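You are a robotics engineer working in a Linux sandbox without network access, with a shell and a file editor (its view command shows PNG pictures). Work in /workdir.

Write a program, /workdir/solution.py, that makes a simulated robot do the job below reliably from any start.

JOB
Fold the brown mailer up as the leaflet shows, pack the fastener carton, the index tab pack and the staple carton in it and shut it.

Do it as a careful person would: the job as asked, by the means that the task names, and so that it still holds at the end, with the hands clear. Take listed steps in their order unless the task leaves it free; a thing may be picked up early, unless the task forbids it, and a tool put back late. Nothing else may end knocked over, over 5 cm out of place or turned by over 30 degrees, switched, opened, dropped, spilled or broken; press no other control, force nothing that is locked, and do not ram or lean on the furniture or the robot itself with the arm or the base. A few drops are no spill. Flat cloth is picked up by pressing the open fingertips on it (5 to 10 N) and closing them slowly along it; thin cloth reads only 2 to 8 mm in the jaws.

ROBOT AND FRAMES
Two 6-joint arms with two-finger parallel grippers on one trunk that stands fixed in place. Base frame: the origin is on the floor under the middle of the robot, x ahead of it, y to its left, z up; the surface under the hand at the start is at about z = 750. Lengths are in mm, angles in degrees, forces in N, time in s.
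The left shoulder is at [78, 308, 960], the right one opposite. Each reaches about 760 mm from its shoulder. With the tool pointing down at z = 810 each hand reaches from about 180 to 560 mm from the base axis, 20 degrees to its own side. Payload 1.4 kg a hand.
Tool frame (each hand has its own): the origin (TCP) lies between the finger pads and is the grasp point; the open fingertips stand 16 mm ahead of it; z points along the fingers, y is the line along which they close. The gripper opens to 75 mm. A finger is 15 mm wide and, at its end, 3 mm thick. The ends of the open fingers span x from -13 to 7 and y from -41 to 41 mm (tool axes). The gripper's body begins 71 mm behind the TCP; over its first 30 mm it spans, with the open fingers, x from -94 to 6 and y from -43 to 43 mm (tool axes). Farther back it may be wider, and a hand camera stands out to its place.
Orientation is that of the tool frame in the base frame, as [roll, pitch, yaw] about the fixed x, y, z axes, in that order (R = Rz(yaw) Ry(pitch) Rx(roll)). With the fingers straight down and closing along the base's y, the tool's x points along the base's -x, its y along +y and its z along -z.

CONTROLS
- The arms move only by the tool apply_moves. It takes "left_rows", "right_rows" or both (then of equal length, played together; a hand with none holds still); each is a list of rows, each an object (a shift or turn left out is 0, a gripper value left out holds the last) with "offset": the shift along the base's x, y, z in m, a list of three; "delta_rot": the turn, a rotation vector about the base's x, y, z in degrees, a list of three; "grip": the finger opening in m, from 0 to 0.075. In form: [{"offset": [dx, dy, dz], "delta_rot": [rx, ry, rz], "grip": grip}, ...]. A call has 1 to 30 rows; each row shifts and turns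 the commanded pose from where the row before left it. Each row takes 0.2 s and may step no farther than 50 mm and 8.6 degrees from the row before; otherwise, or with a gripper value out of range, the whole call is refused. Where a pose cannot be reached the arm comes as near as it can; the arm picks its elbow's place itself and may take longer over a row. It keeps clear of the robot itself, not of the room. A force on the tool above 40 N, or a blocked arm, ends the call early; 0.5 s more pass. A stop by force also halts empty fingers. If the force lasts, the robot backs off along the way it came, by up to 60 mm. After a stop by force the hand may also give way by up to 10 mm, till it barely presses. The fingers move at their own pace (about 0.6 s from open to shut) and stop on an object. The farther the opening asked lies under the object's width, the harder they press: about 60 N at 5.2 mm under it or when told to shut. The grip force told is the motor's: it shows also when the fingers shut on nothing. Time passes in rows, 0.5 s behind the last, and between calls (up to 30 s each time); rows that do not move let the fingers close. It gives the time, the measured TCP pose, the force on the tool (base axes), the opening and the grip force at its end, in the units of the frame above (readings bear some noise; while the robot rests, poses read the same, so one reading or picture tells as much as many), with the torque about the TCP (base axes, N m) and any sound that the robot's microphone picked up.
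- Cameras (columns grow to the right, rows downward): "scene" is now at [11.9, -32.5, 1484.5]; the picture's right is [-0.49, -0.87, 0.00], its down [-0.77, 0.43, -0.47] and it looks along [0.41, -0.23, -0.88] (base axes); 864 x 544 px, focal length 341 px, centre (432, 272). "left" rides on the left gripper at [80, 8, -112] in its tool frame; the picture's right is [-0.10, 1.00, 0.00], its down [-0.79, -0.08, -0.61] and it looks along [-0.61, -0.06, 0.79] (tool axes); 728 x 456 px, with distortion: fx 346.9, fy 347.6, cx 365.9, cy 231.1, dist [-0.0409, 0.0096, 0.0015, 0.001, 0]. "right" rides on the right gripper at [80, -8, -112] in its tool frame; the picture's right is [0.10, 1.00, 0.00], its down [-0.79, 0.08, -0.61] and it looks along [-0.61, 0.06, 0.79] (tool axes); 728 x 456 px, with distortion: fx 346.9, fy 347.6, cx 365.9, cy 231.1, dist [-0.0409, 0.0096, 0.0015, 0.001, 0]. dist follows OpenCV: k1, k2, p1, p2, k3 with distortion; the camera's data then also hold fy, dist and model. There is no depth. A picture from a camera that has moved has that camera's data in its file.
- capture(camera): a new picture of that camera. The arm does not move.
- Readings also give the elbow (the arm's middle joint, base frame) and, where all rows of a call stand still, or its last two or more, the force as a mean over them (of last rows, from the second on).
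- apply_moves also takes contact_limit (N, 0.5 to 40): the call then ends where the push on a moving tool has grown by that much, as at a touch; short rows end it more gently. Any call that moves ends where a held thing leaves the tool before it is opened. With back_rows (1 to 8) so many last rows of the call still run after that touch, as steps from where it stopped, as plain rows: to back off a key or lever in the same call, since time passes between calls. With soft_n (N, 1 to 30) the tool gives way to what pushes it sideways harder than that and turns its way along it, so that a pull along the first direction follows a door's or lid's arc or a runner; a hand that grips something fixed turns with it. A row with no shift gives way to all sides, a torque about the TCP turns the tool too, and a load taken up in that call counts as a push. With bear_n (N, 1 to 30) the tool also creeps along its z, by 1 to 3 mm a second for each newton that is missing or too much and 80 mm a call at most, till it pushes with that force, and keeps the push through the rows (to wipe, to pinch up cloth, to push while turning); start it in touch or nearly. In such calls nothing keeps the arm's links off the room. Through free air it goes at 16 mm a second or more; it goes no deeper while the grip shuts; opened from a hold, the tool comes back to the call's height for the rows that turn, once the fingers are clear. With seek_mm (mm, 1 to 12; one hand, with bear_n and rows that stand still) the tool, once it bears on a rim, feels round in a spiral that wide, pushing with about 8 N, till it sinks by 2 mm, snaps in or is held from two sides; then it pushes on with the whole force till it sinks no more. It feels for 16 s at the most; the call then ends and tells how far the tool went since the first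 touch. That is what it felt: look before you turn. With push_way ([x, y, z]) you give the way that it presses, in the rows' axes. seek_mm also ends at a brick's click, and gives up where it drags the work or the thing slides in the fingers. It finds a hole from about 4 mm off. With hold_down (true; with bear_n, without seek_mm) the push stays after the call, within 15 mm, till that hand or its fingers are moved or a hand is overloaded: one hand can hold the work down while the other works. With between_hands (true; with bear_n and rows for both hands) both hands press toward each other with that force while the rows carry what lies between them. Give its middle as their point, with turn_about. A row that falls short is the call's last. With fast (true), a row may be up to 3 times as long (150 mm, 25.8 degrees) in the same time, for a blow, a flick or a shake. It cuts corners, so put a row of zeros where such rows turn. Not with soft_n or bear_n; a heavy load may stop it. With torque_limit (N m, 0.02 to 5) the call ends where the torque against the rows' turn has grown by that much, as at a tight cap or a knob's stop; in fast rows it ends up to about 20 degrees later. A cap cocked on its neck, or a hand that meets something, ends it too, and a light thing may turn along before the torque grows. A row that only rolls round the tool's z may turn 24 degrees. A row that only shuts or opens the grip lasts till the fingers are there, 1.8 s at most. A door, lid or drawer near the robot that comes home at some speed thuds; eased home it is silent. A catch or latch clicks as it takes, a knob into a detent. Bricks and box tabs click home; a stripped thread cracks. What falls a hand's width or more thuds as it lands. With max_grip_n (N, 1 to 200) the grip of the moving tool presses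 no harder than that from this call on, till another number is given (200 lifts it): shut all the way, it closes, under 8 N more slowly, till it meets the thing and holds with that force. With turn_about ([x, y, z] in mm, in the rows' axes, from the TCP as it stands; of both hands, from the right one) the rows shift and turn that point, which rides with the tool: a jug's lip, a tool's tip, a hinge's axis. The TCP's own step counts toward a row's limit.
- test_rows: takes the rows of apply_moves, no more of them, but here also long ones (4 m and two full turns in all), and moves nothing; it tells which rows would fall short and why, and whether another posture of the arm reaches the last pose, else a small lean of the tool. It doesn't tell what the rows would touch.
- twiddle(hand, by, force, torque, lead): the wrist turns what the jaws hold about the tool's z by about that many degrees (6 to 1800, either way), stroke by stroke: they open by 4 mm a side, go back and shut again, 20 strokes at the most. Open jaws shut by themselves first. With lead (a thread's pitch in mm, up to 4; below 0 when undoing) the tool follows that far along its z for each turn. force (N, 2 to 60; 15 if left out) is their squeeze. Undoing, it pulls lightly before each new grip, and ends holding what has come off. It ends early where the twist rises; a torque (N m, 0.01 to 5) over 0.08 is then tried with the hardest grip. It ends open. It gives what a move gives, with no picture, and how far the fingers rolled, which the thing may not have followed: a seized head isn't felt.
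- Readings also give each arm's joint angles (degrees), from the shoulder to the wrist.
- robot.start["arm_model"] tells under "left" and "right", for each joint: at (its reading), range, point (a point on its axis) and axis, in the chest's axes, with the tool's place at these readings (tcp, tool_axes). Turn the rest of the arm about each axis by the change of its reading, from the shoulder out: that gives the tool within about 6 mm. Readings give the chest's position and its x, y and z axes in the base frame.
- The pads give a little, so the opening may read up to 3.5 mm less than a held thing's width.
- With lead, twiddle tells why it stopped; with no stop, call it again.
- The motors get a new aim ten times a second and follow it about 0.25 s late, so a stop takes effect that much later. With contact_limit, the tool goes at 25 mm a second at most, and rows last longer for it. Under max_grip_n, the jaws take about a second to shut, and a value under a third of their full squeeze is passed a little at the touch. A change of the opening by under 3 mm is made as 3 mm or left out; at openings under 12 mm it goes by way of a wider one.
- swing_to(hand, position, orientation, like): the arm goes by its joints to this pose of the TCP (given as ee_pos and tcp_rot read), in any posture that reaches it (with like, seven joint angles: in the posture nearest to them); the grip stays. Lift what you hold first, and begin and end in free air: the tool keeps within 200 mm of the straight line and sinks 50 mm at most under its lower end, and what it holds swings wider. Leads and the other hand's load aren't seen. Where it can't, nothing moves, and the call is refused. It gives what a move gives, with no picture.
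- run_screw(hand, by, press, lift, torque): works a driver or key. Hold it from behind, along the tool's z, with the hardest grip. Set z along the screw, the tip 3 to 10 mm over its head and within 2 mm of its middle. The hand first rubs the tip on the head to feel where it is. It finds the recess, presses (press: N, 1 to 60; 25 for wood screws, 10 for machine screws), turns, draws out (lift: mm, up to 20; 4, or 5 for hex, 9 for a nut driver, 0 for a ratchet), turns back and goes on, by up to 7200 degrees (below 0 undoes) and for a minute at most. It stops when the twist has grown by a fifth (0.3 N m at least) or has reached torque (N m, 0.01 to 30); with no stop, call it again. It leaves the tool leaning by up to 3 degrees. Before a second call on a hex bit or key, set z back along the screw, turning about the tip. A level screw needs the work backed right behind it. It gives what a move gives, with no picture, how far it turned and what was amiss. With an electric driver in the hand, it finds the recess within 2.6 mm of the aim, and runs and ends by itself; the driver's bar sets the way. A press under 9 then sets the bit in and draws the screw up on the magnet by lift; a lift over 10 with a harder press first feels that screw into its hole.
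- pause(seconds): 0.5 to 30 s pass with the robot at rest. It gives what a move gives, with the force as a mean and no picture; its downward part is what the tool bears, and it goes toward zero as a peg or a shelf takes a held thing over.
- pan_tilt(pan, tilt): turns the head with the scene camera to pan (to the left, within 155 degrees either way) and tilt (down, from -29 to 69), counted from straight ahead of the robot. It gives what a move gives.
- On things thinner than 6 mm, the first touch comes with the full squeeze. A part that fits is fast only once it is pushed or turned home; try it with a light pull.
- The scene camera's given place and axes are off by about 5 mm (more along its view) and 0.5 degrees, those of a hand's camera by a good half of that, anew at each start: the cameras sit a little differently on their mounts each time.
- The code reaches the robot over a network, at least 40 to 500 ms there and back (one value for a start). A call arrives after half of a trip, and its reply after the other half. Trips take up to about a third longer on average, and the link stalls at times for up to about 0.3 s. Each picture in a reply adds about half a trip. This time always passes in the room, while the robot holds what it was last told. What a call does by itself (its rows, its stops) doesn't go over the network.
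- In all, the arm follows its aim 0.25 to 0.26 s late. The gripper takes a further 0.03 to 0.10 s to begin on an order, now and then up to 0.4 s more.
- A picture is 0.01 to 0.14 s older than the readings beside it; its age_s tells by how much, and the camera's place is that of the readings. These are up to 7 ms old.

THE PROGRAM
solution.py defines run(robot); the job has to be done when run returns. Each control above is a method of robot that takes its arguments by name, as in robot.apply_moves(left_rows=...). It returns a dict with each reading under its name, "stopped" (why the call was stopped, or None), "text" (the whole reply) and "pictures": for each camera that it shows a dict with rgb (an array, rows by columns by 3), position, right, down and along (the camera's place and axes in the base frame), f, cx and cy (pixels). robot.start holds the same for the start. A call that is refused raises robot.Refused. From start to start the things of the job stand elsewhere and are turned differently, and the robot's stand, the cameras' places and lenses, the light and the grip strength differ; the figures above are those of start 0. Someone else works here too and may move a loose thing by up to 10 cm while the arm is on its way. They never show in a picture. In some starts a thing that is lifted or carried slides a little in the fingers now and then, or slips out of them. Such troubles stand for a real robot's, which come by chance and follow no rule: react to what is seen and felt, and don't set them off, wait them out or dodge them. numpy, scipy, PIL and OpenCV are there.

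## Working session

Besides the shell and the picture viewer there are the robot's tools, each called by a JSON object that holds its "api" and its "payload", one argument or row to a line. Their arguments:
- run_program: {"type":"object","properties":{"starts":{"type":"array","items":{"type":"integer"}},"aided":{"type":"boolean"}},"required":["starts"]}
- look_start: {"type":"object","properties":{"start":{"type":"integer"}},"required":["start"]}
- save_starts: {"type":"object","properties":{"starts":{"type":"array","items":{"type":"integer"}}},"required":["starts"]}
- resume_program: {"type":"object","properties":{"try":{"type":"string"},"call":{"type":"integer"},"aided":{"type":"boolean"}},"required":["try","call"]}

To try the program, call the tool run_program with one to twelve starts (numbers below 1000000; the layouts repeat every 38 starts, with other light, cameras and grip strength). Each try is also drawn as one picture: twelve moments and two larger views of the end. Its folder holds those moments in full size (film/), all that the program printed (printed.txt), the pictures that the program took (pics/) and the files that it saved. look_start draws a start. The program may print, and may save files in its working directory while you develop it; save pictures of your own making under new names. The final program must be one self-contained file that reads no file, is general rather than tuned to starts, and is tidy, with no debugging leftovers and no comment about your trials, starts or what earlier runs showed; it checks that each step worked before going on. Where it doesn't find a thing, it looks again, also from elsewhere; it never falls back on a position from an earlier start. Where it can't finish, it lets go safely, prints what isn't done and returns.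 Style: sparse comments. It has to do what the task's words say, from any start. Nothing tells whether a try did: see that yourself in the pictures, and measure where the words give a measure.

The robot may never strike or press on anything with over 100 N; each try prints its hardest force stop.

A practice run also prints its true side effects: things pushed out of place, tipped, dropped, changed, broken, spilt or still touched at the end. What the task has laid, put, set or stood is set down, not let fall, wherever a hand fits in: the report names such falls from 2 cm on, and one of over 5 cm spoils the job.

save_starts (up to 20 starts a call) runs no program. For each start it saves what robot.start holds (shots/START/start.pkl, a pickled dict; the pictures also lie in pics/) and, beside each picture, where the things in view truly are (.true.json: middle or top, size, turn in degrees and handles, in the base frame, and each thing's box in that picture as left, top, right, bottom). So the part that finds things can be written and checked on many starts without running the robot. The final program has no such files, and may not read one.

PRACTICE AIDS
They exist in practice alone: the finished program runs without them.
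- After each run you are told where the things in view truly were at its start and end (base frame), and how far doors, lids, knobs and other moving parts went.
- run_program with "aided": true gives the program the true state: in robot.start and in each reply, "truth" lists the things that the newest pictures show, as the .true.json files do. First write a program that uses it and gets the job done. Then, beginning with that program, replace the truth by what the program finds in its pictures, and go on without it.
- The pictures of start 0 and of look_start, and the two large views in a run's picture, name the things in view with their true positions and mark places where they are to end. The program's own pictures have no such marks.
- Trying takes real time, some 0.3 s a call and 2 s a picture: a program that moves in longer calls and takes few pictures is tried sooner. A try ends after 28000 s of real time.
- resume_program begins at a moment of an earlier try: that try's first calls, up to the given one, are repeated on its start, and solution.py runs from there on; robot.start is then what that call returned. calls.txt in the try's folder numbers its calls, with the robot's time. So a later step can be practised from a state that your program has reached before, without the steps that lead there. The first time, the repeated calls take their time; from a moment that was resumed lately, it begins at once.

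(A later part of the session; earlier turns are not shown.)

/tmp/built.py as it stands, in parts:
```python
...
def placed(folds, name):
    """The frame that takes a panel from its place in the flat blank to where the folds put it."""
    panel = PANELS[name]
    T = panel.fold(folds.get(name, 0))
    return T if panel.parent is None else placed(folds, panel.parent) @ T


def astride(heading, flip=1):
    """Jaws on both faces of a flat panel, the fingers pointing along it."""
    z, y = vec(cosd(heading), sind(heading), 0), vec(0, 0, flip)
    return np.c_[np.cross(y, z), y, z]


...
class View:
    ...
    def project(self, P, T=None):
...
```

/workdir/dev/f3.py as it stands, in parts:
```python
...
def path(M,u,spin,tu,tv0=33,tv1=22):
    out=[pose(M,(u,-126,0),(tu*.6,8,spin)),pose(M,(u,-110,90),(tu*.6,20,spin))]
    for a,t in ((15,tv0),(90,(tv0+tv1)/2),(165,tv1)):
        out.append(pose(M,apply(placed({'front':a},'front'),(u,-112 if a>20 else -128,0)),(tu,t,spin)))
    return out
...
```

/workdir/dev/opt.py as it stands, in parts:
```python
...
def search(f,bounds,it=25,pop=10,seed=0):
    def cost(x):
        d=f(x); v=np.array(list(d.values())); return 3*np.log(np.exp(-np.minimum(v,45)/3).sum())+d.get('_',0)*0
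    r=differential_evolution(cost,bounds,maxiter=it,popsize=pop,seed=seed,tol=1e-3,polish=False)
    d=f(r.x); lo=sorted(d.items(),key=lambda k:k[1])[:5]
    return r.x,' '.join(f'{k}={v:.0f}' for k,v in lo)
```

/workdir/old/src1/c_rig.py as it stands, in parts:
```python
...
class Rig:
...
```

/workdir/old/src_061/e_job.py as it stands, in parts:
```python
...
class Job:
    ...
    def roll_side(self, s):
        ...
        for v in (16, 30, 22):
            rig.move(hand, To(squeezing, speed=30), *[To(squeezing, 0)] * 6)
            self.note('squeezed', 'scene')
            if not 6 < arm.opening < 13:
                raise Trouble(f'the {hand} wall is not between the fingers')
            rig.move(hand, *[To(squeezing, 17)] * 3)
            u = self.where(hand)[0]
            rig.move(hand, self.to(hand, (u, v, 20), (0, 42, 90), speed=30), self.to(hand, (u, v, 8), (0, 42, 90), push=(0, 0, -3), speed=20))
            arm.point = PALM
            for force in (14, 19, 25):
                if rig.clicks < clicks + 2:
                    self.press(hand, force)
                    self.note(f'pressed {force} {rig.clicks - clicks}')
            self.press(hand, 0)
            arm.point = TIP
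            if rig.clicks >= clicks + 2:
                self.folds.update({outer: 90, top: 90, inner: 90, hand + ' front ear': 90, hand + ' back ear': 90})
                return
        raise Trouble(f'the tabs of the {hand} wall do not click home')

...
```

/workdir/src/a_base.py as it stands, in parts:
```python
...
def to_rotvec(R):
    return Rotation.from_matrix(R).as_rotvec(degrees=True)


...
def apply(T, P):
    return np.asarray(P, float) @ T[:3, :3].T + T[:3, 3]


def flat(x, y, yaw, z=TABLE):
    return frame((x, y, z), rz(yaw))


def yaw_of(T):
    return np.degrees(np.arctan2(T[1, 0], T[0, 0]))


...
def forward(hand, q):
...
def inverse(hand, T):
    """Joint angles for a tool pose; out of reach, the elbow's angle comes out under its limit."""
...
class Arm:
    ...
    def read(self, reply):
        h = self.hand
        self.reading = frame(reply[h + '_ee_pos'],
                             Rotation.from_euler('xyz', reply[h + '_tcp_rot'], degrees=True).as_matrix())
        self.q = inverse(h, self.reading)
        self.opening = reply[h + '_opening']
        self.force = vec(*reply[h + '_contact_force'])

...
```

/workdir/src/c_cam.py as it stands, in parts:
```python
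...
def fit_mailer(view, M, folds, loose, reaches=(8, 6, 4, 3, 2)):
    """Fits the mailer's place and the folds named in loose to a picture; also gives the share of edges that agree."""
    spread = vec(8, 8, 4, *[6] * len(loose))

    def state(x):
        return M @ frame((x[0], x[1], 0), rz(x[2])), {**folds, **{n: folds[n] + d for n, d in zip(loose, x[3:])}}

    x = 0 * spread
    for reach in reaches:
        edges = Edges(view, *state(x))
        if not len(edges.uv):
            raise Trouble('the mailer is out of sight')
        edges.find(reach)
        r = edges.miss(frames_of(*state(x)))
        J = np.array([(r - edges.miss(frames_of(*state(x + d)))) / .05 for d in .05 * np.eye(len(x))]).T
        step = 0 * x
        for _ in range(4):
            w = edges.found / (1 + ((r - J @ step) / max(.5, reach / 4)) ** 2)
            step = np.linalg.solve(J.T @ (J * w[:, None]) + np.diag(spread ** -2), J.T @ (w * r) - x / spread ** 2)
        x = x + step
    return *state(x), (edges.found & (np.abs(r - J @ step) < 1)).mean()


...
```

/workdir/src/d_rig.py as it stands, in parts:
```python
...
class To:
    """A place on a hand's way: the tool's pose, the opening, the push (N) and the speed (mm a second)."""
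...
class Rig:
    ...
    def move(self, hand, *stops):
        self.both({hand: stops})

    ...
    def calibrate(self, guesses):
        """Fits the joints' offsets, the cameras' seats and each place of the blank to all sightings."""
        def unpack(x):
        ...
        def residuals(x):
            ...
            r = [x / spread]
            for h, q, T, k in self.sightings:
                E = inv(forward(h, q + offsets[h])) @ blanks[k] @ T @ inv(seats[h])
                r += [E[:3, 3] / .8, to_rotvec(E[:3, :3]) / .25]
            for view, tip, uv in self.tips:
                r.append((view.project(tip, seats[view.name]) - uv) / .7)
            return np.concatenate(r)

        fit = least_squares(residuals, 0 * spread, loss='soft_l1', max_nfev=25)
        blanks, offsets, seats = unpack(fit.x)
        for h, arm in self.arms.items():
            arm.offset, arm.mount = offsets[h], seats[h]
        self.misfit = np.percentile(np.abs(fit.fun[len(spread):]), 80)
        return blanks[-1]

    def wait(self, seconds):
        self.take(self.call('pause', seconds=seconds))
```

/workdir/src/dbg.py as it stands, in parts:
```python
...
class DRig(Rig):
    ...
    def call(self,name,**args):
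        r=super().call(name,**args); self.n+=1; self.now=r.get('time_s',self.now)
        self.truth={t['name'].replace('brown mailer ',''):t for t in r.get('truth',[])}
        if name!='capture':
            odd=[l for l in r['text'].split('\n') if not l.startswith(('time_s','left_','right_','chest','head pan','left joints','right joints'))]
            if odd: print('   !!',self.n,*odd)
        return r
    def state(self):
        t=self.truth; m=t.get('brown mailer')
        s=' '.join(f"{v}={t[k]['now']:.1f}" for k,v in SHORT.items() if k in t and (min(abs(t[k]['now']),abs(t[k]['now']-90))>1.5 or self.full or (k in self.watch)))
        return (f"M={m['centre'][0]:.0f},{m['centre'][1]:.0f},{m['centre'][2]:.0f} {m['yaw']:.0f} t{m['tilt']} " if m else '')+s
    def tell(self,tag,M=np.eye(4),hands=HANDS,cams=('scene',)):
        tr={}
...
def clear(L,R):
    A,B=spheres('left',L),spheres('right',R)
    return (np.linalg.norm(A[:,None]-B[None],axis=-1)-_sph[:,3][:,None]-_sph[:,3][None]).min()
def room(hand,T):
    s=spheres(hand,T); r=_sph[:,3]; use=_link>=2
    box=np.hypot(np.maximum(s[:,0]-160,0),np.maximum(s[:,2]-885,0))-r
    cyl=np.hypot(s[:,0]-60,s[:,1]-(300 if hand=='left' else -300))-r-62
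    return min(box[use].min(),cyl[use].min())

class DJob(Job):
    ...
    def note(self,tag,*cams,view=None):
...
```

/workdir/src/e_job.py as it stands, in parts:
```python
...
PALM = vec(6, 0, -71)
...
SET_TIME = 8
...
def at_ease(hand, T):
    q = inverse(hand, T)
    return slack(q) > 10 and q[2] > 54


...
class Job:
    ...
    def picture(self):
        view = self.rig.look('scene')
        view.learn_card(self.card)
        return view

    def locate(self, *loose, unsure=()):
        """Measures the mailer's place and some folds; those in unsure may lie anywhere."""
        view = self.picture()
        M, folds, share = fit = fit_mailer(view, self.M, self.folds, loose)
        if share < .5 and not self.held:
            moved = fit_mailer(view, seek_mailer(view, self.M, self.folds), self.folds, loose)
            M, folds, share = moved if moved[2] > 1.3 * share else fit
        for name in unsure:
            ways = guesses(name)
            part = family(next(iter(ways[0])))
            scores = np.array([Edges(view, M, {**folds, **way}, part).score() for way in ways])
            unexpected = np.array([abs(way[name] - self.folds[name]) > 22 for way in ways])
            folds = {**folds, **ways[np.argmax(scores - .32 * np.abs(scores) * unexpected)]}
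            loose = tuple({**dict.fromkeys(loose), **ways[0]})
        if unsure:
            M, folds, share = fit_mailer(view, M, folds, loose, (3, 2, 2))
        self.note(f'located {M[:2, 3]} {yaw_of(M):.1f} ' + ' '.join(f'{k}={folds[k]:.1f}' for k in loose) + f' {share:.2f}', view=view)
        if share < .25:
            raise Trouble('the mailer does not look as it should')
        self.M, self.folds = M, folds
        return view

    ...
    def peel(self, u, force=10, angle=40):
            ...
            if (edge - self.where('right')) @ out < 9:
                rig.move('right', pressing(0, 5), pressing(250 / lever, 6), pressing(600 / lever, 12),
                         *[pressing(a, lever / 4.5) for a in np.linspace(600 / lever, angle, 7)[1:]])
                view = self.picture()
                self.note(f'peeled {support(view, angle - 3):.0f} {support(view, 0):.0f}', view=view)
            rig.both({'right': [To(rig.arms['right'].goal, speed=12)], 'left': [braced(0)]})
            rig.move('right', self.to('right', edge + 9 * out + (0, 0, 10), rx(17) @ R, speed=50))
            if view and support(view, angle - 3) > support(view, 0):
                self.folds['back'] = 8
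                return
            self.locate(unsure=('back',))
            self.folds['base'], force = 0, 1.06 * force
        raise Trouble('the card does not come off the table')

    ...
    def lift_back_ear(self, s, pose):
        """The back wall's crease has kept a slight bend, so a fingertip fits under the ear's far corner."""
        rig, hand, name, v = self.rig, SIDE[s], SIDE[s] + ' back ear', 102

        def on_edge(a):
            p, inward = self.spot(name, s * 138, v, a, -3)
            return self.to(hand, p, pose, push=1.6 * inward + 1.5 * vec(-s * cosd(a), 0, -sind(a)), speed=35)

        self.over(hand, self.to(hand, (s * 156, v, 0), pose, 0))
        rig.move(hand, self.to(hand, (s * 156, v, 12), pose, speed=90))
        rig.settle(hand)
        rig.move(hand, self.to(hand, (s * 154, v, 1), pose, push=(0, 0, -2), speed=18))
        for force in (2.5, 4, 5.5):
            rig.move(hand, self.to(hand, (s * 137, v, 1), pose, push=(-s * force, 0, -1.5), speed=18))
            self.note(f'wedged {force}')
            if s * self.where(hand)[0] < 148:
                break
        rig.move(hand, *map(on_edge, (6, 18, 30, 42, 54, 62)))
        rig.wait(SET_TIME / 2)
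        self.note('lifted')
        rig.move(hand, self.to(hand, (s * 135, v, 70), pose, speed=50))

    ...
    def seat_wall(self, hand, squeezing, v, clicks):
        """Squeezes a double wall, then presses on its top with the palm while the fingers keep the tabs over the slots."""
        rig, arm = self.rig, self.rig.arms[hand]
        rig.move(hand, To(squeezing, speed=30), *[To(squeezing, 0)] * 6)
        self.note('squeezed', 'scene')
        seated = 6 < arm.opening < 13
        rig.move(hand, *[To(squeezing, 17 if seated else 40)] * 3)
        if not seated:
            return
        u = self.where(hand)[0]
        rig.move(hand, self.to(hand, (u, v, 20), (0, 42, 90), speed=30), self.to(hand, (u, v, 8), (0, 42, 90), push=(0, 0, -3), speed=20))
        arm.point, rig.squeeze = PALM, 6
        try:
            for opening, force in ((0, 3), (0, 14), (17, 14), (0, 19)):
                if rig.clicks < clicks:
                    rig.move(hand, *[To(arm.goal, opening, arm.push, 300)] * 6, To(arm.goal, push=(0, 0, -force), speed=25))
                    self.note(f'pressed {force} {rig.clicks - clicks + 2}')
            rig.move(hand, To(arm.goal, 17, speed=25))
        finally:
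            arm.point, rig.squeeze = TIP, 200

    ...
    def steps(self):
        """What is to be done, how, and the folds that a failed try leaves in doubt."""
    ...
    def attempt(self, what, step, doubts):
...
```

```bash
cd /workdir; cat > dev/cal2.py <<'EOF'
import sys; sys.path.insert(0,'/workdir/src')
from dbg import *
def load(run,name):
    d,extra=pickle.load(open(f'/workdir/runs/{run}/ck_{name}.pkl','rb'))
    rig=Rig.__new__(Rig); rig.__dict__.update(d); return rig,extra
def resid(rig,blanks):
    for h,q,T,k in rig.sightings:
        a=rig.arms[h]; E=inv(forward(h,q+a.offset))@blanks[k]@T@inv(a.mount)
        print(h[0],k,q.round(0),E[:3,3],to_rotvec(E[:3,:3]))
if __name__=='__main__':
    rig,extra=load(sys.argv[1],sys.argv[2])
    places=extra['places']
    import d_rig
    keep={}
    orig=d_rig.least_squares
    def ls(f,x,**k):
        r=orig(f,x,**k); keep['r']=r; return r
    d_rig.least_squares=ls
    M=rig.calibrate(places); r=keep['r']; x=r.x
    print('nfev',r.nfev,'cost',r.cost,'misfit',rig.misfit,M[:2,3],yaw_of(M))
    print(x[:12]);print(x[12:24]);print(x[24:])
    blanks=[flat(P[0,3]+d[0],P[1,3]+d[1],yaw_of(P)+d[2]) for P,d in zip(places,x[24:].reshape(-1,3))]
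    for P in places: print(P[:2,3],yaw_of(P))
    resid(rig,blanks)
    print(np.array([v.project(t,rig.arms[v.name].mount)-uv for v,t,uv in rig.tips]).T)
EOF
python3 dev/cal2.py 066_start89 s1; python3 dev/cal2.py 066_start88 s1
```

```text
nfev 25 cost 113.0224601682467 misfit 1.5379130067205153 [ 400.9 -221.3] -52.55141078695123
[ 1.2 -0.5  1.3 -0.9  1.6 -3.1 -5.2 -0.5  4.9 -0.  -0.1 -0.1]
[-1.4  2.8 -2.7  5.4 -0.7  0.  -5.2 -2.1  5.2  0.1 -0.4 -0.2]
[-6.2 -0.7 -1.4 -7.2 -7.2 -1.2]
[355.6 -52.9] -101.50204413316114
[ 408.2 -214.1] -51.400020754251024
l 0 [50. 37. 77. 56. 88. -1.] [ 1.2 -1.6 -1.5] [ 0.1 -0.3 -0. ]
l 0 [ 55.  32. 103.  22.  91. -47.] [ 0.8  0.7 -1.4] [-0.2 -0.   0.4]
l 0 [44. 43. 80. 47. 88. 53.] [-0.7  2.5 -1.5] [ 0.3 -0.3 -0.5]
l 0 [ 50.  25. 117.   4.  88.   3.] [-0.5 -0.2 -1.7] [-0.1 -0.2  0.1]
r 0 [ 40.  22. 101.  48.  90.   0.] [-0.3 -0.  -2.2] [ 0.2  0.  -0.1]
r 0 [ 35.  16. 127.   9.  87.  49.] [0.5 0.1 0.2] [0.2 0.1 0.2]
r 0 [ 48.  24. 110.  30.  92. -49.] [ 2.9 -3.2 -3.3] [-0.1  0.2 -0.5]
r 0 [ 41.  10. 139.  -8.  90.  -0.] [ 1.9 -1.6  0.7] [-0.   0.1  0.2]
l 1 [56. 51. 57. 38. 88.  3.] [-0.7 -0.8  0.5] [0.2 0.1 0.2]
l 1 [ 60.  61.  53.  31.  91. -48.] [-1.1 -2.   2.5] [-0.4  0.1 -0.1]
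l 1 [51. 61. 53. 32. 86. 55.] [-1.6  1.8  0.5] [-0.1  0.3 -0.2]
l 1 [55. 59. 56. 30. 88.  3.] [ 0.9 -0.1  2. ] [0.1 0.1 0.1]
r 1 [ 15.  10. 115.  39.  90.   2.] [-0.6  0.7  0.2] [-0.3 -0.2 -0.1]
r 1 [  6.   8. 135.   7.  87.  47.] [1.8 1.7 1.6] [-0.1  0.1  0.1]
r 1 [ 21.  18. 119.  28.  92. -48.] [ 0.2 -1.3 -1.2] [ 0.3 -0.2 -0.2]
r 1 [ 15.   2. 148.  -9.  91.   0.] [1.3 0.3 3.3] [-0.2 -0.2  0.2]
[[ 0.   0.3  1.  -0.4 -0.3  0.1 -0.1  0.2 -0.2 -0.2 -0.1  0.  -0.3 -0.1 -0.1 -0.5 -0.3 -0.1  0.4 -0.1  4.   0.1  0.2 -0.3 -0.3 -0.1 17.9]
 [-0.2  0.2 -0.7 -0.1  0.1  0.2  0.1 -0.1 -0.   0.1 -0.  -0.2  0.1 -0.  -0.2 -0.1  0.1  0.1 -0.1 -0.   0.3 -0.   0.1 -0.   0.1 -0.   4.6]]
nfev 19 cost 82.79377506070665 misfit 0.744089732677303 [ 390.1 -230.8] -53.33939404886377
[ 0.6  0.1 -0.1 -2.6  2.2 -2.1 -3.9  1.1 -0.5 -0.1 -0.4  0.2]
[-0.4  0.2 -0.6 -1.7 -0.8  2.  -0.1 -0.3  2.4 -0.   0.1 -0.3]
[16.  -2.3 -0.3 15.5 -3.3 -0.2]
[ 412.5 -165.3] -93.13231663973565
[ 374.6 -227.5] -53.13652154190411
l 0 [53. 51. 55. 48. 90. -2.] [ 0.  -1.  -0.5] [ 0.  -0.2  0.1]
l 0 [ 55.  58.  57.  40.  89. -49.] [-0.2  1.1 -0.6] [-0.   0.   0.2]
l 0 [47. 58. 58. 39. 86. 53.] [-1.   0.7  0. ] [ 0.1 -0.2 -0.3]
l 0 [51. 51. 72. 25. 87.  2.] [-0.2 -0.6 -0.7] [-0.1  0.  -0.1]
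r 0 [ 20.  22. 100.  48.  90.  -2.] [0.3 1.3 0.5] [ 0.1  0.  -0.1]
r 0 [ 13.  19. 123.  16.  88.  47.] [-0.2  0.2 -0.1] [0.1 0.  0.2]
r 0 [ 26.  29. 104.  39.  92. -51.] [0.  0.1 0.1] [-0.1  0.3 -0.1]
r 0 [ 20.  13. 136.  -1.  90.  -2.] [-0.1 -0.9 -0. ] [0.1 0.1 0. ]
l 1 [58. 52. 55. 41. 87.  1.] [-0.6 -0.1  0. ] [0.2 0.2 0.3]
l 1 [ 62.  60.  56.  33.  90. -49.] [-0.  -0.8  1. ] [-0.1 -0.1 -0.1]
l 1 [53. 61. 54. 34. 85. 54.] [-0.4  1.5 -0.1] [-0.1 -0.  -0.4]
l 1 [57. 59. 57. 32. 88.  2.] [ 0.9 -0.2  0.9] [0.  0.1 0.1]
r 1 [ 12.  10. 116.  46.  90.  -2.] [-0.5  0.5  0.1] [-0.3 -0.1 -0.1]
r 1 [  4.   9. 136.  13.  87.  46.] [ 0.1  0.2 -0.8] [-0.  -0.   0.1]
r 1 [ 19.  19. 120.  34.  92. -50.] [0.6 0.2 0.1] [-0.  -0.1 -0.1]
r 1 [ 12.   2. 148.  -3.  90.  -2.] [-0.2 -0.6 -0.2] [-0.1 -0.1  0.1]
[[ 0.  -0.   0.3 -0.   0.1 -0.  -0.1 -0.1 -0.2  0.  -0.2  0.  -0.4 -0.  -0.3  0.1 -0.1 -0.2  0.1 -0.  -0.  -0.1  8.1  0.1 -0.1 -0.1 -0.3 -0.  14.2]
 [-0.2  0.1 -0.2 -0.1  0.3 -0.2  0.1 -0.2 -0.4 -0.2  0.1  0.3 -0.4 -0.2 -0.4 -0.2 -0.1  0.3 -0.1  0.1 -0.1 -0.2  6.1 -0.2  0.1  0.6 -0.4 -0.2 14.3]]
```

```bash
cd /workdir; cat > dev/cal3.py <<'EOF'
import sys,glob; sys.path.insert(0,'/workdir/src'); sys.path.insert(0,'/workdir/dev')
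from cal2 import *
import d_rig,time
orig=d_rig.least_squares
keep={}
def irls(f,x,**k):
    t=time.process_time()
    class R: pass
    for it in range(12):
        r=f(x)
        if it<3 or it%3==0: J=np.array([(f(x+e)-r)/.01 for e in .01*np.eye(len(x))]).T
        step=0*x
        for _ in range(10):
            w=1/np.sqrt(1+(r+J@step)**2)
            step=-np.linalg.solve(J.T@(J*w[:,None]),J.T@(w*r))
        x=x+step
        if np.abs(step).max()<.02: break
    o=R(); o.x=x; o.fun=f(x); o.nfev=it; o.cost=(np.sqrt(1+o.fun**2)-1).sum(); o.t=time.process_time()-t; keep['r']=o; return o
def old(f,x,**k):
    t=time.process_time(); r=orig(f,x,**k); r.t=time.process_time()-t; keep['r']=r; return r
for run in sorted(glob.glob('/workdir/runs/06[46]_start*')):
    run=run.split('/')[-1]
    s=run
    for m in (old,irls):
        rig,extra=load(run,'s2'); d_rig.least_squares=m
        M=rig.calibrate(extra['places']); r=keep['r']
        s+=f' | n{r.nfev} {r.t:.1f}s cost {r.cost:.1f} mis {rig.misfit:.2f} {M[:2,3]} {yaw_of(M):.1f}'
    print(s)
EOF
python3 dev/cal3.py
```

```text
064_start76 | n19 1.4s cost 125.1 mis 0.84 [ 394.  -230.6] -51.3 | n2 0.2s cost 125.1 mis 0.84 [ 394.  -230.6] -51.3
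064_start77 | n16 1.2s cost 66.6 mis 0.64 [ 392.9 -231.3] -54.6 | n2 0.3s cost 66.6 mis 0.64 [ 392.9 -231.3] -54.6
064_start78 | n21 1.4s cost 82.4 mis 0.63 [ 393.3 -232.5] -54.1 | n2 0.2s cost 82.4 mis 0.63 [ 393.3 -232.5] -54.1
064_start79 | n16 1.3s cost 205.3 mis 0.83 [ 392.7 -232.1] -53.6 | n2 0.3s cost 205.3 mis 0.83 [ 392.7 -232.1] -53.6
066_start82 | n15 1.3s cost 135.3 mis 0.66 [ 392.3 -229.5] -54.7 | n2 0.3s cost 135.3 mis 0.66 [ 392.3 -229.5] -54.7
066_start83 | n18 1.6s cost 83.6 mis 0.68 [ 382.3 -230.7] -55.0 | n2 0.3s cost 83.6 mis 0.68 [ 382.3 -230.7] -55.0
066_start84 | n19 1.6s cost 189.7 mis 0.81 [ 395.1 -226.4] -52.6 | n2 0.2s cost 189.7 mis 0.81 [ 395.1 -226.4] -52.6
066_start85 | n17 1.5s cost 115.0 mis 0.77 [ 394.3 -232. ] -53.3 | n2 0.2s cost 115.0 mis 0.77 [ 394.3 -232. ] -53.3
066_start86 | n22 1.7s cost 84.4 mis 0.56 [ 382.4 -227.7] -54.3 | n2 0.3s cost 84.4 mis 0.56 [ 382.4 -227.7] -54.3
066_start87 | n23 2.0s cost 152.0 mis 0.98 [ 389.  -234.3] -51.8 | n2 0.2s cost 152.0 mis 0.98 [ 389.  -234.3] -51.8
066_start88 | n19 1.6s cost 82.8 mis 0.74 [ 390.1 -230.8] -53.3 | n2 0.3s cost 82.8 mis 0.74 [ 390.1 -230.8] -53.3
066_start89 | n25 6.6s cost 339.3 mis 1.49 [ 401.4 -219.9] -52.6 | n2 0.6s cost 309.7 mis 1.13 [ 390.2 -231.1] -54.1
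066_start90 | n15 1.2s cost 176.4 mis 0.70 [ 392.7 -231.1] -55.0 | n2 0.2s cost 176.4 mis 0.70 [ 392.7 -231.1] -55.0
066_start91 | n16 1.2s cost 69.4 mis 0.74 [ 388.5 -231.2] -52.1 | n2 0.2s cost 69.4 mis 0.74 [ 388.5 -231.2] -52.1
066_start92 | n20 1.5s cost 83.0 mis 0.85 [ 389.1 -233.6] -52.7 | n2 0.3s cost 83.0 mis 0.85 [ 389.1 -233.6] -52.7
066_start93 | n14 1.1s cost 112.7 mis 0.72 [ 389.9 -228.4] -52.9 | n2 0.2s cost 112.7 mis 0.72 [ 389.9 -228.4] -52.9
```

```bash
cd /workdir; python3 - <<'EOF'
import re
s=open('src/d_rig.py').read()
s=s.replace("""        fit = least_squares(residuals, 0 * spread, loss='soft_l1', max_nfev=25)
        blanks, offsets, seats = unpack(fit.x)
""","""        x = 0 * spread
        for _ in range(4):
            r, step = residuals(x), 0 * x
            J = np.array([(residuals(x + d) - r) / .01 for d in .01 * np.eye(len(x))]).T
            for _ in range(12):
                w = (1 + (r + J @ step) ** 2) ** -.5
                step = -np.linalg.solve(J.T @ (J * w[:, None]), J.T @ (w * r))
            x = x + step
        blanks, offsets, seats = unpack(x)
        self.fitted = x, blanks  # DBG
""").replace("np.percentile(np.abs(fit.fun[len(spread):]), 80)","np.percentile(np.abs(residuals(x)[len(x):]), 80)")
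open('src/d_rig.py','w').write(s)
EOF
cat > dev/cal4.py <<'EOF'
import sys,glob; sys.path.insert(0,'/workdir/src'); sys.path.insert(0,'/workdir/dev')
from cal2 import *
rig,extra=load('066_start89','s1'); M=rig.calibrate(extra['places']); x,blanks=rig.fitted
print(rig.misfit,M[:2,3],yaw_of(M)); print(x[:12]);print(x[12:24]);print(x[24:]); resid(rig,blanks)
for run in sorted(glob.glob('/workdir/runs/06[46]_start*')):
    rig,extra=load(run.split('/')[-1],'s1'); M=rig.calibrate(extra['places']); x,blanks=rig.fitted
    l=[l for l in open(run+'/out.txt') if 'survey' in l][1]; t=re.search(r'M=(-?\d+),(-?\d+),\d+ (-?\d+)',l); t=vec(*map(float,t.groups()))
    print(run[-2:],f'{rig.misfit:.2f}',vec(*M[:2,3],yaw_of(M))-t,vec(*extra['places'][-1][:2,3],yaw_of(extra['places'][-1]))-t,x[:6],x[6:9],x[12:18],x[18:21])
EOF
python3 dev/cal4.py
```

```text
1.0559227228052344 [ 389.6 -231.2] -54.01368084610411
[ 2.6  0.4 -0.2 -0.3  1.5 -3.2 -5.4 -0.7  4.8 -0.1  0.  -0.1]
[-2.5  0.5  0.3  4.9 -0.5  0.4 -5.  -2.2  5.5  0.  -0.5 -0.2]
[-11.7 -12.6  -2.8 -18.6 -17.1  -2.6]
l 0 [50. 37. 77. 56. 88. -1.] [-0.4 -1.9 -0.6] [ 0.  -0.3 -0. ]
l 0 [ 55.  32. 103.  22.  91. -47.] [ 0.5  1.  -0.7] [-0.1  0.   0.4]
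l 0 [44. 43. 80. 47. 88. 53.] [-0.8  0.6 -1. ] [ 0.2 -0.4 -0.5]
l 0 [ 50.  25. 117.   4.  88.   3.] [-0.1 -0.7 -1. ] [-0.1 -0.2  0.1]
r 0 [ 40.  22. 101.  48.  90.   0.] [ 0.3  1.1 -0.8] [ 0.1  0.  -0.1]
r 0 [ 35.  16. 127.   9.  87.  49.] [0.3 0.2 1. ] [0.  0.1 0.2]
r 0 [ 48.  24. 110.  30.  92. -49.] [ 0.8 -1.4 -1.1] [-0.1  0.2 -0.5]
r 0 [ 41.  10. 139.  -8.  90.  -0.] [ 0.7 -0.3  1.2] [0.1 0.1 0.2]
l 1 [56. 51. 57. 38. 88.  3.] [ 0.1 -0.6  0. ] [0.2 0.1 0.2]
l 1 [ 60.  61.  53.  31.  91. -48.] [-0.6 -2.   1.8] [-0.3  0.1 -0.1]
l 1 [51. 61. 53. 32. 86. 55.] [-1.4  2.  -0. ] [-0.1  0.3 -0.2]
l 1 [55. 59. 56. 30. 88.  3.] [1.4 0.1 1.3] [0.1 0.1 0.1]
r 1 [ 15.  10. 115.  39.  90.   2.] [ 0.1  0.2 -0.6] [-0.3 -0.3 -0. ]
r 1 [  6.   8. 135.   7.  87.  47.] [-0.1  0.1  0.9] [-0.2  0.1  0.1]
r 1 [ 21.  18. 119.  28.  92. -48.] [ 0.  -0.1 -0.2] [ 0.4 -0.2 -0.2]
r 1 [ 15.   2. 148.  -9.  91.   0.] [ 0.2 -0.2  2.1] [-0.1 -0.2  0.2]
76 0.84 [-12.   -3.6  -0.3] [-1.7 -4.7  0.3] [ 0.5  0.2  0.4  1.6 -0.3 -0.5] [-1.5 -3.4  1.9] [-0.6  0.3 -0.   3.   0.6  0.9] [-3.3 -0.8  4.8]
77 0.64 [-0.1 -2.3 -0.6] [ 1.  -5.9 -0.4] [ 0.5  0.3 -0.1 -0.4  0.6 -2.3] [ 4.2  3.  -0.6] [ 0.  -0.2  0.1  0.1  1.6  2.7] [0.6 1.5 0.5]
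78 0.63 [-4.7 -3.5 -0.1] [ 4.7 -3.5  0.6] [ 2.   0.3  0.2 -0.8  3.4 -2.2] [-0.6  0.   1.4] [-0.3 -0.   0.1  1.4 -0.2 -3.9] [ 2.3 -2.8 -2.3]
79 0.83 [13.7  4.9  0.4] [ 6.9 -0.9  0.6] [-1.   0.2  0.1 -1.1 -0.9 -3.7] [3.3 2.9 1. ] [ 0.9 -0.3 -0.2 -2.8  1.1  3.6] [-3.6 -0.8  2.9]
82 0.66 [ 0.3 -7.5 -1.7] [ 2.6 -0.4 -0.3] [ 0.7 -0.2  0.9 -2.8 -1.6 -4.8] [-1.6 -1.1  1. ] [-2.7  0.1 -0.1  0.9 -2.6  0.1] [0.9 1.  0.9]
83 0.68 [ 2.3 -6.7 -2. ] [ 0.2 -4.3  0.3] [ 1.3 -0.3  0.5 -3.6  0.4  1.9] [-0.1  1.2 -2.5] [-2.   0.  -0.1  0.3 -1.1  0.7] [-1.8  2.4  2.9]
84 0.81 [3.1 9.6 1.4] [-6.7 -2.2  0.3] [-1.1  1.2 -0.8  4.   2.1 -2.1] [ 1.8 -1.5  0.9] [ 1.4 -0.5  0.4 -1.4 -0.5 -0.6] [-0.   0.7 -2.1]
85 0.77 [8.3 5.  0.7] [-1.7  3.6  0.6] [ 0.2  0.6 -1.   0.3  2.6 -3.2] [-1.1 -0.  -2.6] [ 1.  -0.2 -0.1 -1.9  0.5 -0.4] [0.7 2.7 1.2]
86 0.56 [-4.6  3.3  0.7] [3.7 8.8 0.1] [-0.8  0.7 -0.2  2.5 -0.9 -5.8] [-1.1  1.1  3.8] [ 1.5 -0.3  0.2  0.8  2.2  0.9] [-0.2  0.9 -2.4]
87 0.98 [ -2.  -11.3  -1.8] [0.6 2.1 0.6] [ 1.4 -0.3  0.7 -2.6 -0.6  1.6] [-1.4  1.5  1.2] [-1.7  0.6 -0.4  2.   1.4  0.6] [-0.5 -1.2 -4.2]
88 0.74 [12.1  2.2 -0.3] [-3.4  5.5 -0.1] [ 0.6  0.1 -0.1 -2.6  2.2 -2.1] [-3.9  1.1 -0.5] [-0.4  0.2 -0.6 -1.7 -0.8  2. ] [-0.1 -0.3  2.4]
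89 1.06 [-19.4 -12.2  -2. ] [-0.8  4.9  0.6] [ 2.6  0.4 -0.2 -0.3  1.5 -3.2] [-5.4 -0.7  4.8] [-2.5  0.5  0.3  4.9 -0.5  0.4] [-5.  -2.2  5.5]
90 0.70 [-9.3 -0.1 -0. ] [ 2.1 -3.4 -0.1] [-0.4  1.4 -0.6  4.1  0.1 -2.1] [-2.   0.7 -0.2] [ 0.6 -0.7  0.8  1.3  1.2 -1.4] [ 2.3 -0.9 -1.7]
91 0.74 [-3.5  4.8 -0.1] [-1.7  5.9 -0.1] [-0.   0.9 -0.   2.2  2.1 -4.1] [-1.5  0.9  1.7] [ 0.5 -0.2  0.2  0.8  0.   3. ] [ 2.2 -1.5 -0.9]
92 0.85 [ 5.1  0.4 -0.7] [-0.8  1.4  0. ] [ 1.1  0.5 -0.7 -1.5  3.2 -0.3] [-3.5  0.4  0.7] [-0.3  0.1 -0.5 -0.4  0.2  2.7] [-2.7  1.8 -0. ]
93 0.72 [-2.1  1.6  0.1] [15.1 -2.5 -0.6] [-0.9  0.4 -0.1  2.5 -0.2  2.2] [-2.6  1.3 -1.7] [ 0.9  0.2 -0.4  0.9  1.6 -0.1] [-2.  -1.4 -0.1]
```

```bash
cd /workdir; grep -E -A18 "checkpoint s5" runs/066_start93/out.txt | sed -E 's/ (F|lfe|rfe|lbe)=[-0-9.]+//g; s/  +/ /g' | cut -c1-170; grep -c located runs/066_start93/out.txt;  grep -E "checkpoint" runs/066_start93/out.txt | awk '{printf "%s:%s ",$3,$6}'; echo;  grep -E "checkpoint" runs/066_start82/out.txt | awk '{printf "%s:%s ",$3,$6}'; echo; sed -n 545,551p src/e_job.py; grep -nE "^23[3-7] " runs/066_start85/calls.txt | cut -c1-300
```

```text
== checkpoint s5 at call 187
#188 396s located [ 395.1 -229.1] -92.1 back=9.4 front=84.4 0.65: M=396,-231,752 -93 t0 B=10.6 L[-45.5 -63.7 45.9]o3
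#194 406s wedged 2.5: M=396,-231,751 -93 t0 L[-45.6 -63.9 45.7]o3 R[145.2 104.1 10.4]o0
#196 414s lifted: M=396,-231,752 -93 t0 B=10.6 L[-45.5 -63.8 45.7]o3 R[110.5 90.9 46.9]o0
#199 418s beside: M=396,-231,752 -93 t0 L[-45.5 -63.8 45.8]o3 R[151.8 91.5 6.6]o0
#200 419s ear 10 0.2 1.8: M=398,-229,752 -91 t0 rbe=4.2 L[-45.3 -63.7 46.1]o3 R[142. 93.9 10.3]o0
#202 420s ear 24 1.3 4.3: M=399,-228,752 -91 t0 rbe=14.5 L[-45.3 -63.5 46. ]o3 R[139.2 93.5 19.7]o0
#203 421s ear 38 1.6 5.2: M=399,-227,751 -91 t0 B=9.9 rbe=27.2 L[-45.3 -63.5 46. ]o3 R[134.6 92.2 29.6]o0
#204 422s ear 52 1.5 4.1: M=399,-227,751 -91 t0 B=4.2 rbe=44.9 L[-45.3 -63.5 46. ]o3 R[125.9 93.5 39.6]o0
#205 422s ear 66 1.0 -3.1: M=399,-227,752 -91 t0 B=5.9 rbe=66.9 L[-45.3 -63.5 46. ]o3 R[106.6 90.9 41.1]o0
#206 423s ear 80 0.7 -3.6: M=399,-227,751 -91 t0 B=8.9 rbe=79.1 L[-45.3 -63.5 46. ]o3 R[96.7 86.4 39.4]o0
#207 424s ear 93 0.4 -3.8: M=399,-227,752 -91 t0 B=8.9 rbe=93.3 L[-45.3 -63.5 46. ]o3 R[88.4 86.1 40.4]o0
#208 425s ear 107 0.2 -1.9: M=399,-227,751 -91 t0 B=8.9 rbe=104.1 L[-45.3 -63.5 46. ]o3 R[82.2 86. 39.4]o0
#209 426s ear 121 0.2 -0.3: M=399,-227,752 -91 t0 B=8.9 rbe=115.7 L[-45.3 -63.5 46. ]o3 R[75.8 86.3 37.5]o0
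#211 435s flat right back ear: M=399,-227,751 -91 t0 B=8.9 rbe=160.7 L[-45.3 -63.4 46. ]o3 R[56.1 89.1 19.5]o0
#215 442s located [ 398. -225.3] -90.6 back=7.8 front=84.9 right back ear=95.2 0.68: M=399,-228,752 -91 t0 B=8.9 rbe=95.3 L[-45.2 -63.5 46.1]o3
== checkpoint s6 at call 215
#216 442s located [ 397.9 -225.3] -90.5 back=7.8 front=85.0 0.67: M=399,-228,752 -91 t0 B=8.9 rbe=95.3 L[-44.1 -65.1 46.1]o3
#217 442s located [ 397.9 -225.3] -90.6 back=7.8 right back ear=95.3 0.67: M=399,-228,752 -91 t0 B=8.9 rbe=95.3 L[-44.1 -65.1 46.1]o3
48
s1:73 s2:97 s3:127 s4:155 s5:187 s6:215 s7:294 s8:335 s9:432 s10:462 s11:517 s12:546 s13:570 s14:590 s15:631 
s1:83 s2:118 s3:148 s4:178 s5:208 s6:234 s7:308 s8:349 s9:388 s10:420 s11:452 s12:482 s13:505 s14:524 s15:564 
            if goal > 88:
                break
            self.carry('right', self.M, press=2, back=min(goal, 80))
            self.rig.wait(SET_TIME)
            self.carry('right', self.M, press=0, back=.63 * self.folds['back'] - 5)
            self.free('right')
        else:
233:233 551.8 s apply_moves
234:234 555.3 s apply_moves
235:235 564.1 s pause
236:236 565.5 s apply_moves
237:237 565.9 s capture
```

View /workdir/runs/066_start85/film.png

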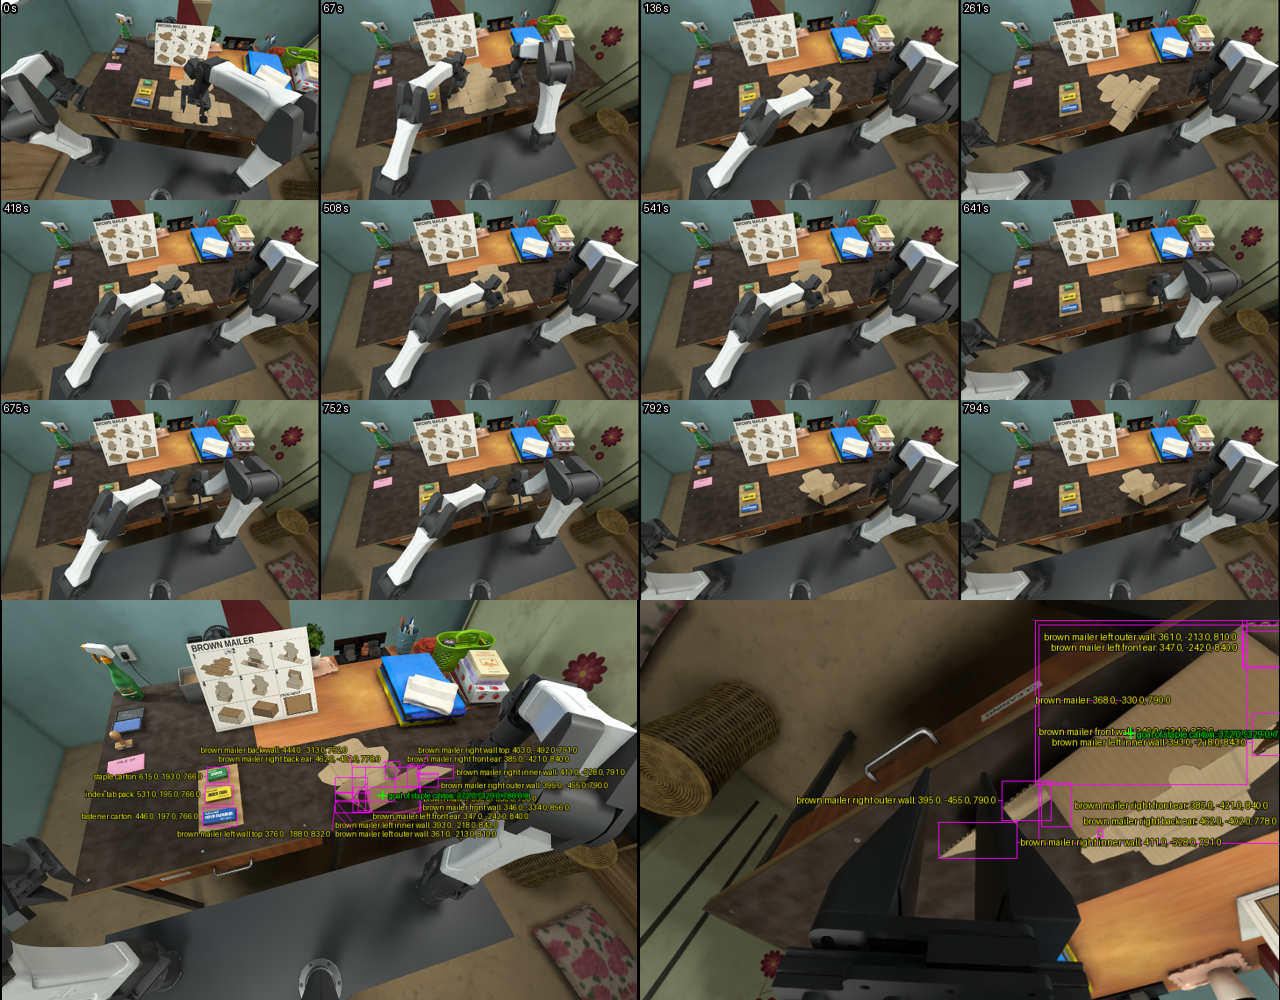

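```bash
cd /workdir; cat > dev/bw4.py <<'EOF'
import sys,glob; sys.path.insert(0,'/workdir/src'); sys.path.insert(0,'/workdir/dev')
from cal2 import *
for run in sorted(glob.glob('/workdir/runs/06[46]_start*')):
    r=run.split('/')[-1]
    if not os.path.exists(run+'/ck_s6.pkl'): continue
    rig,extra=load(r,'s6'); job=Job(rig); job.__dict__.update(extra); rig.arms['right'].point=MIDDLE
    txt=open(run+'/out.txt').read().split('checkpoint s6')[1].split('checkpoint s7')[0].split('front 8')[0]
    starts=[float(x) for x in re.findall(r'located [^:]* back=([\d.]+) right back ear',txt)]
    name='right back ear'; s=f'{r[-2:]} {job.M[:2,3]} '
    for start in starts:
        job.folds['back']=start
        spot = np.interp(start, (10, 35), (110, 117)), np.interp(start, (10, 35), (85, 95))
        p = job.spot(name, *spot)[0] + (0, 0, 25)
        lean = next((a for a in range(-14, 10, 2) if at_ease('right', job.to('right', p, (0, a, 90)).T)), 10)
        lean = max(lean, start - 52); goal=start+46-lean
        b=60 if goal>88 else min(goal,80)
        T=placed({**job.folds,'back':b,**({name:88} if goal>88 else {})},name); P=job.to('right',apply(T,(*spot,CARD/2)),T[:3,:3]@astride(180-lean+start)).T
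        s+=f"| st {start:.0f} lean {lean:.0f} to {b:.0f} q{inverse('right',P).round()[2:5]} cl {clear(rig.arms['left'].pose,P):.0f} rm {room('right',P):.0f} "
    print(s)
EOF
python3 dev/bw4.py
```

```text
76 [ 385.7 -223.8] | st 8 lean -10 to 64 q[147. -29.  98.] cl 48 rm 98 | st 29 lean -10 to 80 q[144. -18.  96.] cl 41 rm 89 | st 38 lean -10 to 60 q[106.  33.  89.] cl 59 rm 145 
77 [ 387.9 -223.6] | st 9 lean -10 to 65 q[147. -29.  97.] cl 50 rm 101 | st 28 lean -10 to 80 q[145. -19.  96.] cl 41 rm 92 | st 38 lean -10 to 60 q[105.  33.  89.] cl 58 rm 148 
78 [ 398.3 -228.2] | st 9 lean -6 to 61 q[143. -28.  94.] cl 51 rm 115 | st 27 lean -8 to 80 q[145. -25.  93.] cl 40 rm 101 | st 39 lean -8 to 60 q[103.  32.  88.] cl 57 rm 156 
79 [ 392.5 -229.8] | st 10 lean -8 to 64 q[145. -28.  96.] cl 40 rm 107 | st 29 lean -8 to 80 q[145. -22.  95.] cl 31 rm 95 | st 40 lean -10 to 60 q[101.  36.  88.] cl 49 rm 156 
82 [ 383.1 -227.6] | st 11 lean -12 to 69 q[148. -29.  97.] cl 50 rm 93 | st 31 lean -10 to 80 q[144. -15.  96.] cl 41 rm 87 | st 39 lean -12 to 60 q[102.  37.  89.] cl 60 rm 149 
83 [ 387.1 -226.1] | st 9 lean -10 to 65 q[147. -29.  98.] cl 48 rm 99 | st 30 lean -10 to 80 q[144. -16.  96.] cl 40 rm 91 | st 38 lean -10 to 60 q[105.  33.  89.] cl 58 rm 147 
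84 [ 391.  -226.8] | st 11 lean -8 to 65 q[146. -29.  96.] cl 39 rm 104 | st 29 lean -10 to 80 q[144. -18.  94.] cl 31 rm 95 | st 39 lean -10 to 60 q[102.  36.  89.] cl 48 rm 154 
85 [ 386.7 -229.3] | st 12 lean -10 to 68 q[147. -28. 101.] cl 41 rm 98 | st 31 lean -10 to 80 q[142. -14.  99.] cl 34 rm 92 | st 36 lean -10 to 60 q[108.  29.  88.] cl 48 rm 141 
86 [ 389.6 -231.3] | st 9 lean -8 to 63 q[146. -28.  98.] cl 41 rm 104 | st 28 lean -10 to 80 q[144. -20.  96.] cl 34 rm 94 | st 38 lean -10 to 60 q[104.  34.  88.] cl 48 rm 150 
87 [ 381.2 -226. ] | st 9 lean -12 to 67 q[149. -30.  97.] cl 51 rm 92 | st 29 lean -12 to 80 q[143. -14.  95.] cl 42 rm 86 | st 38 lean -12 to 60 q[104.  36.  89.] cl 60 rm 146 
88 [ 388.  -228.3] | st 9 lean -10 to 65 q[146. -29.  97.] cl 36 rm 102 | st 29 lean -10 to 80 q[144. -19.  96.] cl 30 rm 93 | st 39 lean -10 to 60 q[103.  35.  88.] cl 45 rm 151 
90 [ 389.6 -227.4] | st 8 lean -8 to 62 q[145. -28. 102.] cl 32 rm 105 | st 28 lean -10 to 80 q[144. -20.  99.] cl 42 rm 94 | st 38 lean -10 to 60 q[105.  33.  88.] cl 57 rm 149 
91 [ 383.4 -230.6] | st 8 lean -10 to 64 q[147. -29. 100.] cl 45 rm 97 | st 27 lean -10 to 80 q[147. -22.  98.] cl 36 rm 87 | st 38 lean -10 to 60 q[106.  32.  88.] cl 52 rm 143 
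92 [ 386.5 -227.3] | st 9 lean -10 to 65 q[147. -29.  98.] cl 40 rm 100 | st 28 lean -10 to 80 q[145. -19.  96.] cl 33 rm 91 | st 39 lean -10 to 60 q[104.  34.  88.] cl 48 rm 149 
93 [ 398.  -225.3] | st 8 lean -6 to 60 q[143. -28.  96.] cl 42 rm 118 | st 27 lean -6 to 79 q[146. -27.  95.] cl 38 rm 103 | st 38 lean -8 to 60 q[103.  32.  88.] cl 55 rm 157 
```

```bash
cd /workdir; for d in runs/06[2346]_start*; do [ -f $d/out.txt ] || continue; echo "${d:5} $(sed -n '/checkpoint s6/,/checkpoint s8/p' $d/out.txt | grep -E 'deep|squeezed|pressed|checkpoint s7' | python3 -c "
import sys,re
side='l'
o=[]
for l in sys.stdin:
    if 'checkpoint' in l: side='r'; o.append('||'); continue
    t=re.search(side+r't=([\d.]+)',l); i=re.search(side+r'i=([\d.]+)',l); h=re.search(side.upper()+r'\[([^]]*)\]o(\d+)',l)
    t=round(float(t[1])) if t else 90; i=round(float(i[1])) if i else 90
    z=float(h[1].split()[2])
    if 'deep' in l: o.append(f'D{z:.0f}')
    elif 'squeezed' in l: o.append(f'S{t}/{i}o{h[2]}')
    else: o.append(f'{t}/{i}o{h[2]}'+('*'*int(re.search(r'pressed \d+ (\d)',l)[1])))
print(' '.join(o))")"; done | cut -c1-260
```

```text
062_start64 D27 S79/90o18 S72/108o9 || D3 S90/90o2 S90/90o2 S90/90o2 S90/90o2
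062_start65 D54 S78/102o9 || D9 S73/107o9
062_start66 D15 S72/108o9 71/109o10 76/104o9 90/90o17** || D12 S80/101o9
062_start67 D55 S79/102o9 || D11 S77/104o8
062_start68 D52 S69/111o9 71/102o16 71/102o16 90/76o25 90/76o25 S70/111o9 73/100o16 73/100o16 90/76o25 90/75o25 S69/111o9 80/100o10** || D8 S70/110o9 69/110o13 69/110o13 70/109o17 69/110o13 S70/110o9 69/110o12 69/110o12 70/109o18 69/110o13 S70/110o9 69/110o11 
062_start69 D13 S73/107o9 || D10 S76/104o9
062_start70 D7 S75/105o9 || D8 S74/106o9
062_start71 D10 S58/122o8 63/116o10 66/114o10 72/101o17 72/101o17 S65/115o8 69/111o11 69/111o11 71/103o17 71/104o16 S65/115o8 68/112o10 69/111o10 73/100o18 73/100o17 S65/115o8 69/107o13 69/107o13 73/100o18 73/100o17
062_start72 D12 S57/123o8 59/121o9 61/119o9 66/106o17 76/104o9 || D7 S74/106o9
062_start73 D41 S36/115o23 S34/115o23 S34/115o22 S33/115o21
062_start74 D7 S70/110o9 80/100o9** || D9 S70/110o8 69/110o12 69/110o12 70/109o17 69/110o13 S74/107o8
062_start75 D12 S57/123o8 61/119o10 63/117o9 73/101o17 72/101o16 S64/116o9 65/115o9 65/115o9 73/100o17 72/102o15 S64/116o8 70/110o10 75/105o9 83/98o17** || D11 S68/112o8 69/107o15 69/107o15 71/105o18 69/107o13 S70/111o8 70/103o16 71/103o16 71/103o16 71/103o16 
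063_start66 
063_start74 
063_start75 
064_start76 D7 S73/107o8 || D13 S74/106o8
064_start77 D7 S71/109o9 80/100o9** || D13 S80/101o8
064_start78 D8 S75/105o9 || D10 S70/110o8 69/110o16 69/110o16 69/110o16 69/110o16 S73/107o9
064_start79 D6 S72/108o9 || D12 S74/106o9
066_start82 D18 S70/110o9 72/108o9 80/100o9 90/90o17** || D11 S72/108o9
066_start83 D19 S72/108o8 || D13 S74/106o8
066_start84 D16 S73/107o8 || D12 S73/107o8
066_start85 D58 S70/110o9 72/101o16 72/101o16 90/76o24 90/76o24 S70/111o9 72/102o16 72/101o16 72/102o17 71/103o15 S69/111o9 72/101o16 73/100o16 72/101o18 71/102o16 S69/111o9 70/104o15 70/104o15 71/104o17 70/104o15
066_start86 D6 S72/108o8 || D10 S75/106o8
066_start87 D58 S76/105o9 || D10 S76/104o8
066_start88 D10 S71/110o8 71/109o9 80/100o10** || D11 S72/108o8
066_start89 
066_start90 D6 S74/106o8 || D11 S72/108o8
066_start91 D11 S72/108o8 || D12 S74/106o8
066_start92 D7 S71/109o8 80/100o9** || D12 S72/108o8
066_start93 D6 S70/110o9 70/110o9 70/110o9 70/109o17 82/98o9** || D12 S73/107o8
```

```bash
cd /workdir; cp -r src old/src_066; python3 - <<'EOF'
s=open('src/d_rig.py').read()
s=s.replace("        self.fitted = x, blanks  # DBG\n","")
open('src/d_rig.py','w').write(s)
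s=open('src/e_job.py').read()
old="""                view = self.picture()
                self.note(f'peeled"""
assert old in s
s=s.replace(old,"""                rig.wait(SET_TIME / 4)
                view = self.picture()
                self.note(f'peeled""")
s=s.replace("self.folds['back'] = 8\n","self.folds['back'] = 13\n")
s=s.replace("for force in (2.5, 4, 5.5):","for force in (2, 3.2, 4.4, 5.6):")
s=s.replace("if goal > 88:","if goal > 91:")
old=s[s.index("        arm.point, rig.squeeze = PALM, 6"):s.index("            rig.move(hand, To(arm.goal, 17, speed=25))")]
new="""        arm.point = PALM
        try:
            for opening, rig.squeeze, force in ((0, 20, 3), (0, 6, 14), (0, 6, 19), (17, 6, 14), (0, 25, 14), (0, 6, 21)):
                if rig.clicks < clicks:
                    rig.move(hand, *[To(arm.goal, opening, arm.push, 300)] * 6, To(arm.goal, push=(0, 0, -force), speed=25))
                    self.note(f'pressed {force} {rig.clicks - clicks + 2}')
"""
s=s.replace(old,new)
open('src/e_job.py','w').write(s)
s=open('src/dbg.py').read()
s=s.replace("""'right joints'))]""","""'right joints','stops so far'))]""")
s=s.replace("""            if odd: print('   !!',self.n,*odd)
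""","""            if odd: print('   !!',self.n,*odd)
            for h in HANDS:
                f=vec(*r.get(h+'_contact_force',(0,0,0)))
                if np.linalg.norm(f)>25:
                    import traceback; w=[f'{x.name}:{x.lineno}' for x in traceback.extract_stack() if x.filename.endswith('e_job.py')]
                    print('   !!',self.n,'FORCE',h,f'{np.linalg.norm(f):.0f}',f,*w[::-1][:2])
""")
open('src/dbg.py','w').write(s)
EOF
cat > solution.py <<'EOF'
import sys; sys.path.insert(0,'/workdir/src')
from dbg import *
import traceback
def run(robot):
    job=start(robot,'066_start85','s6'); rig=job.rig; job.forces=True
    job.attempt(*job.steps()[0])
EOF
```

```text
(no output)
```

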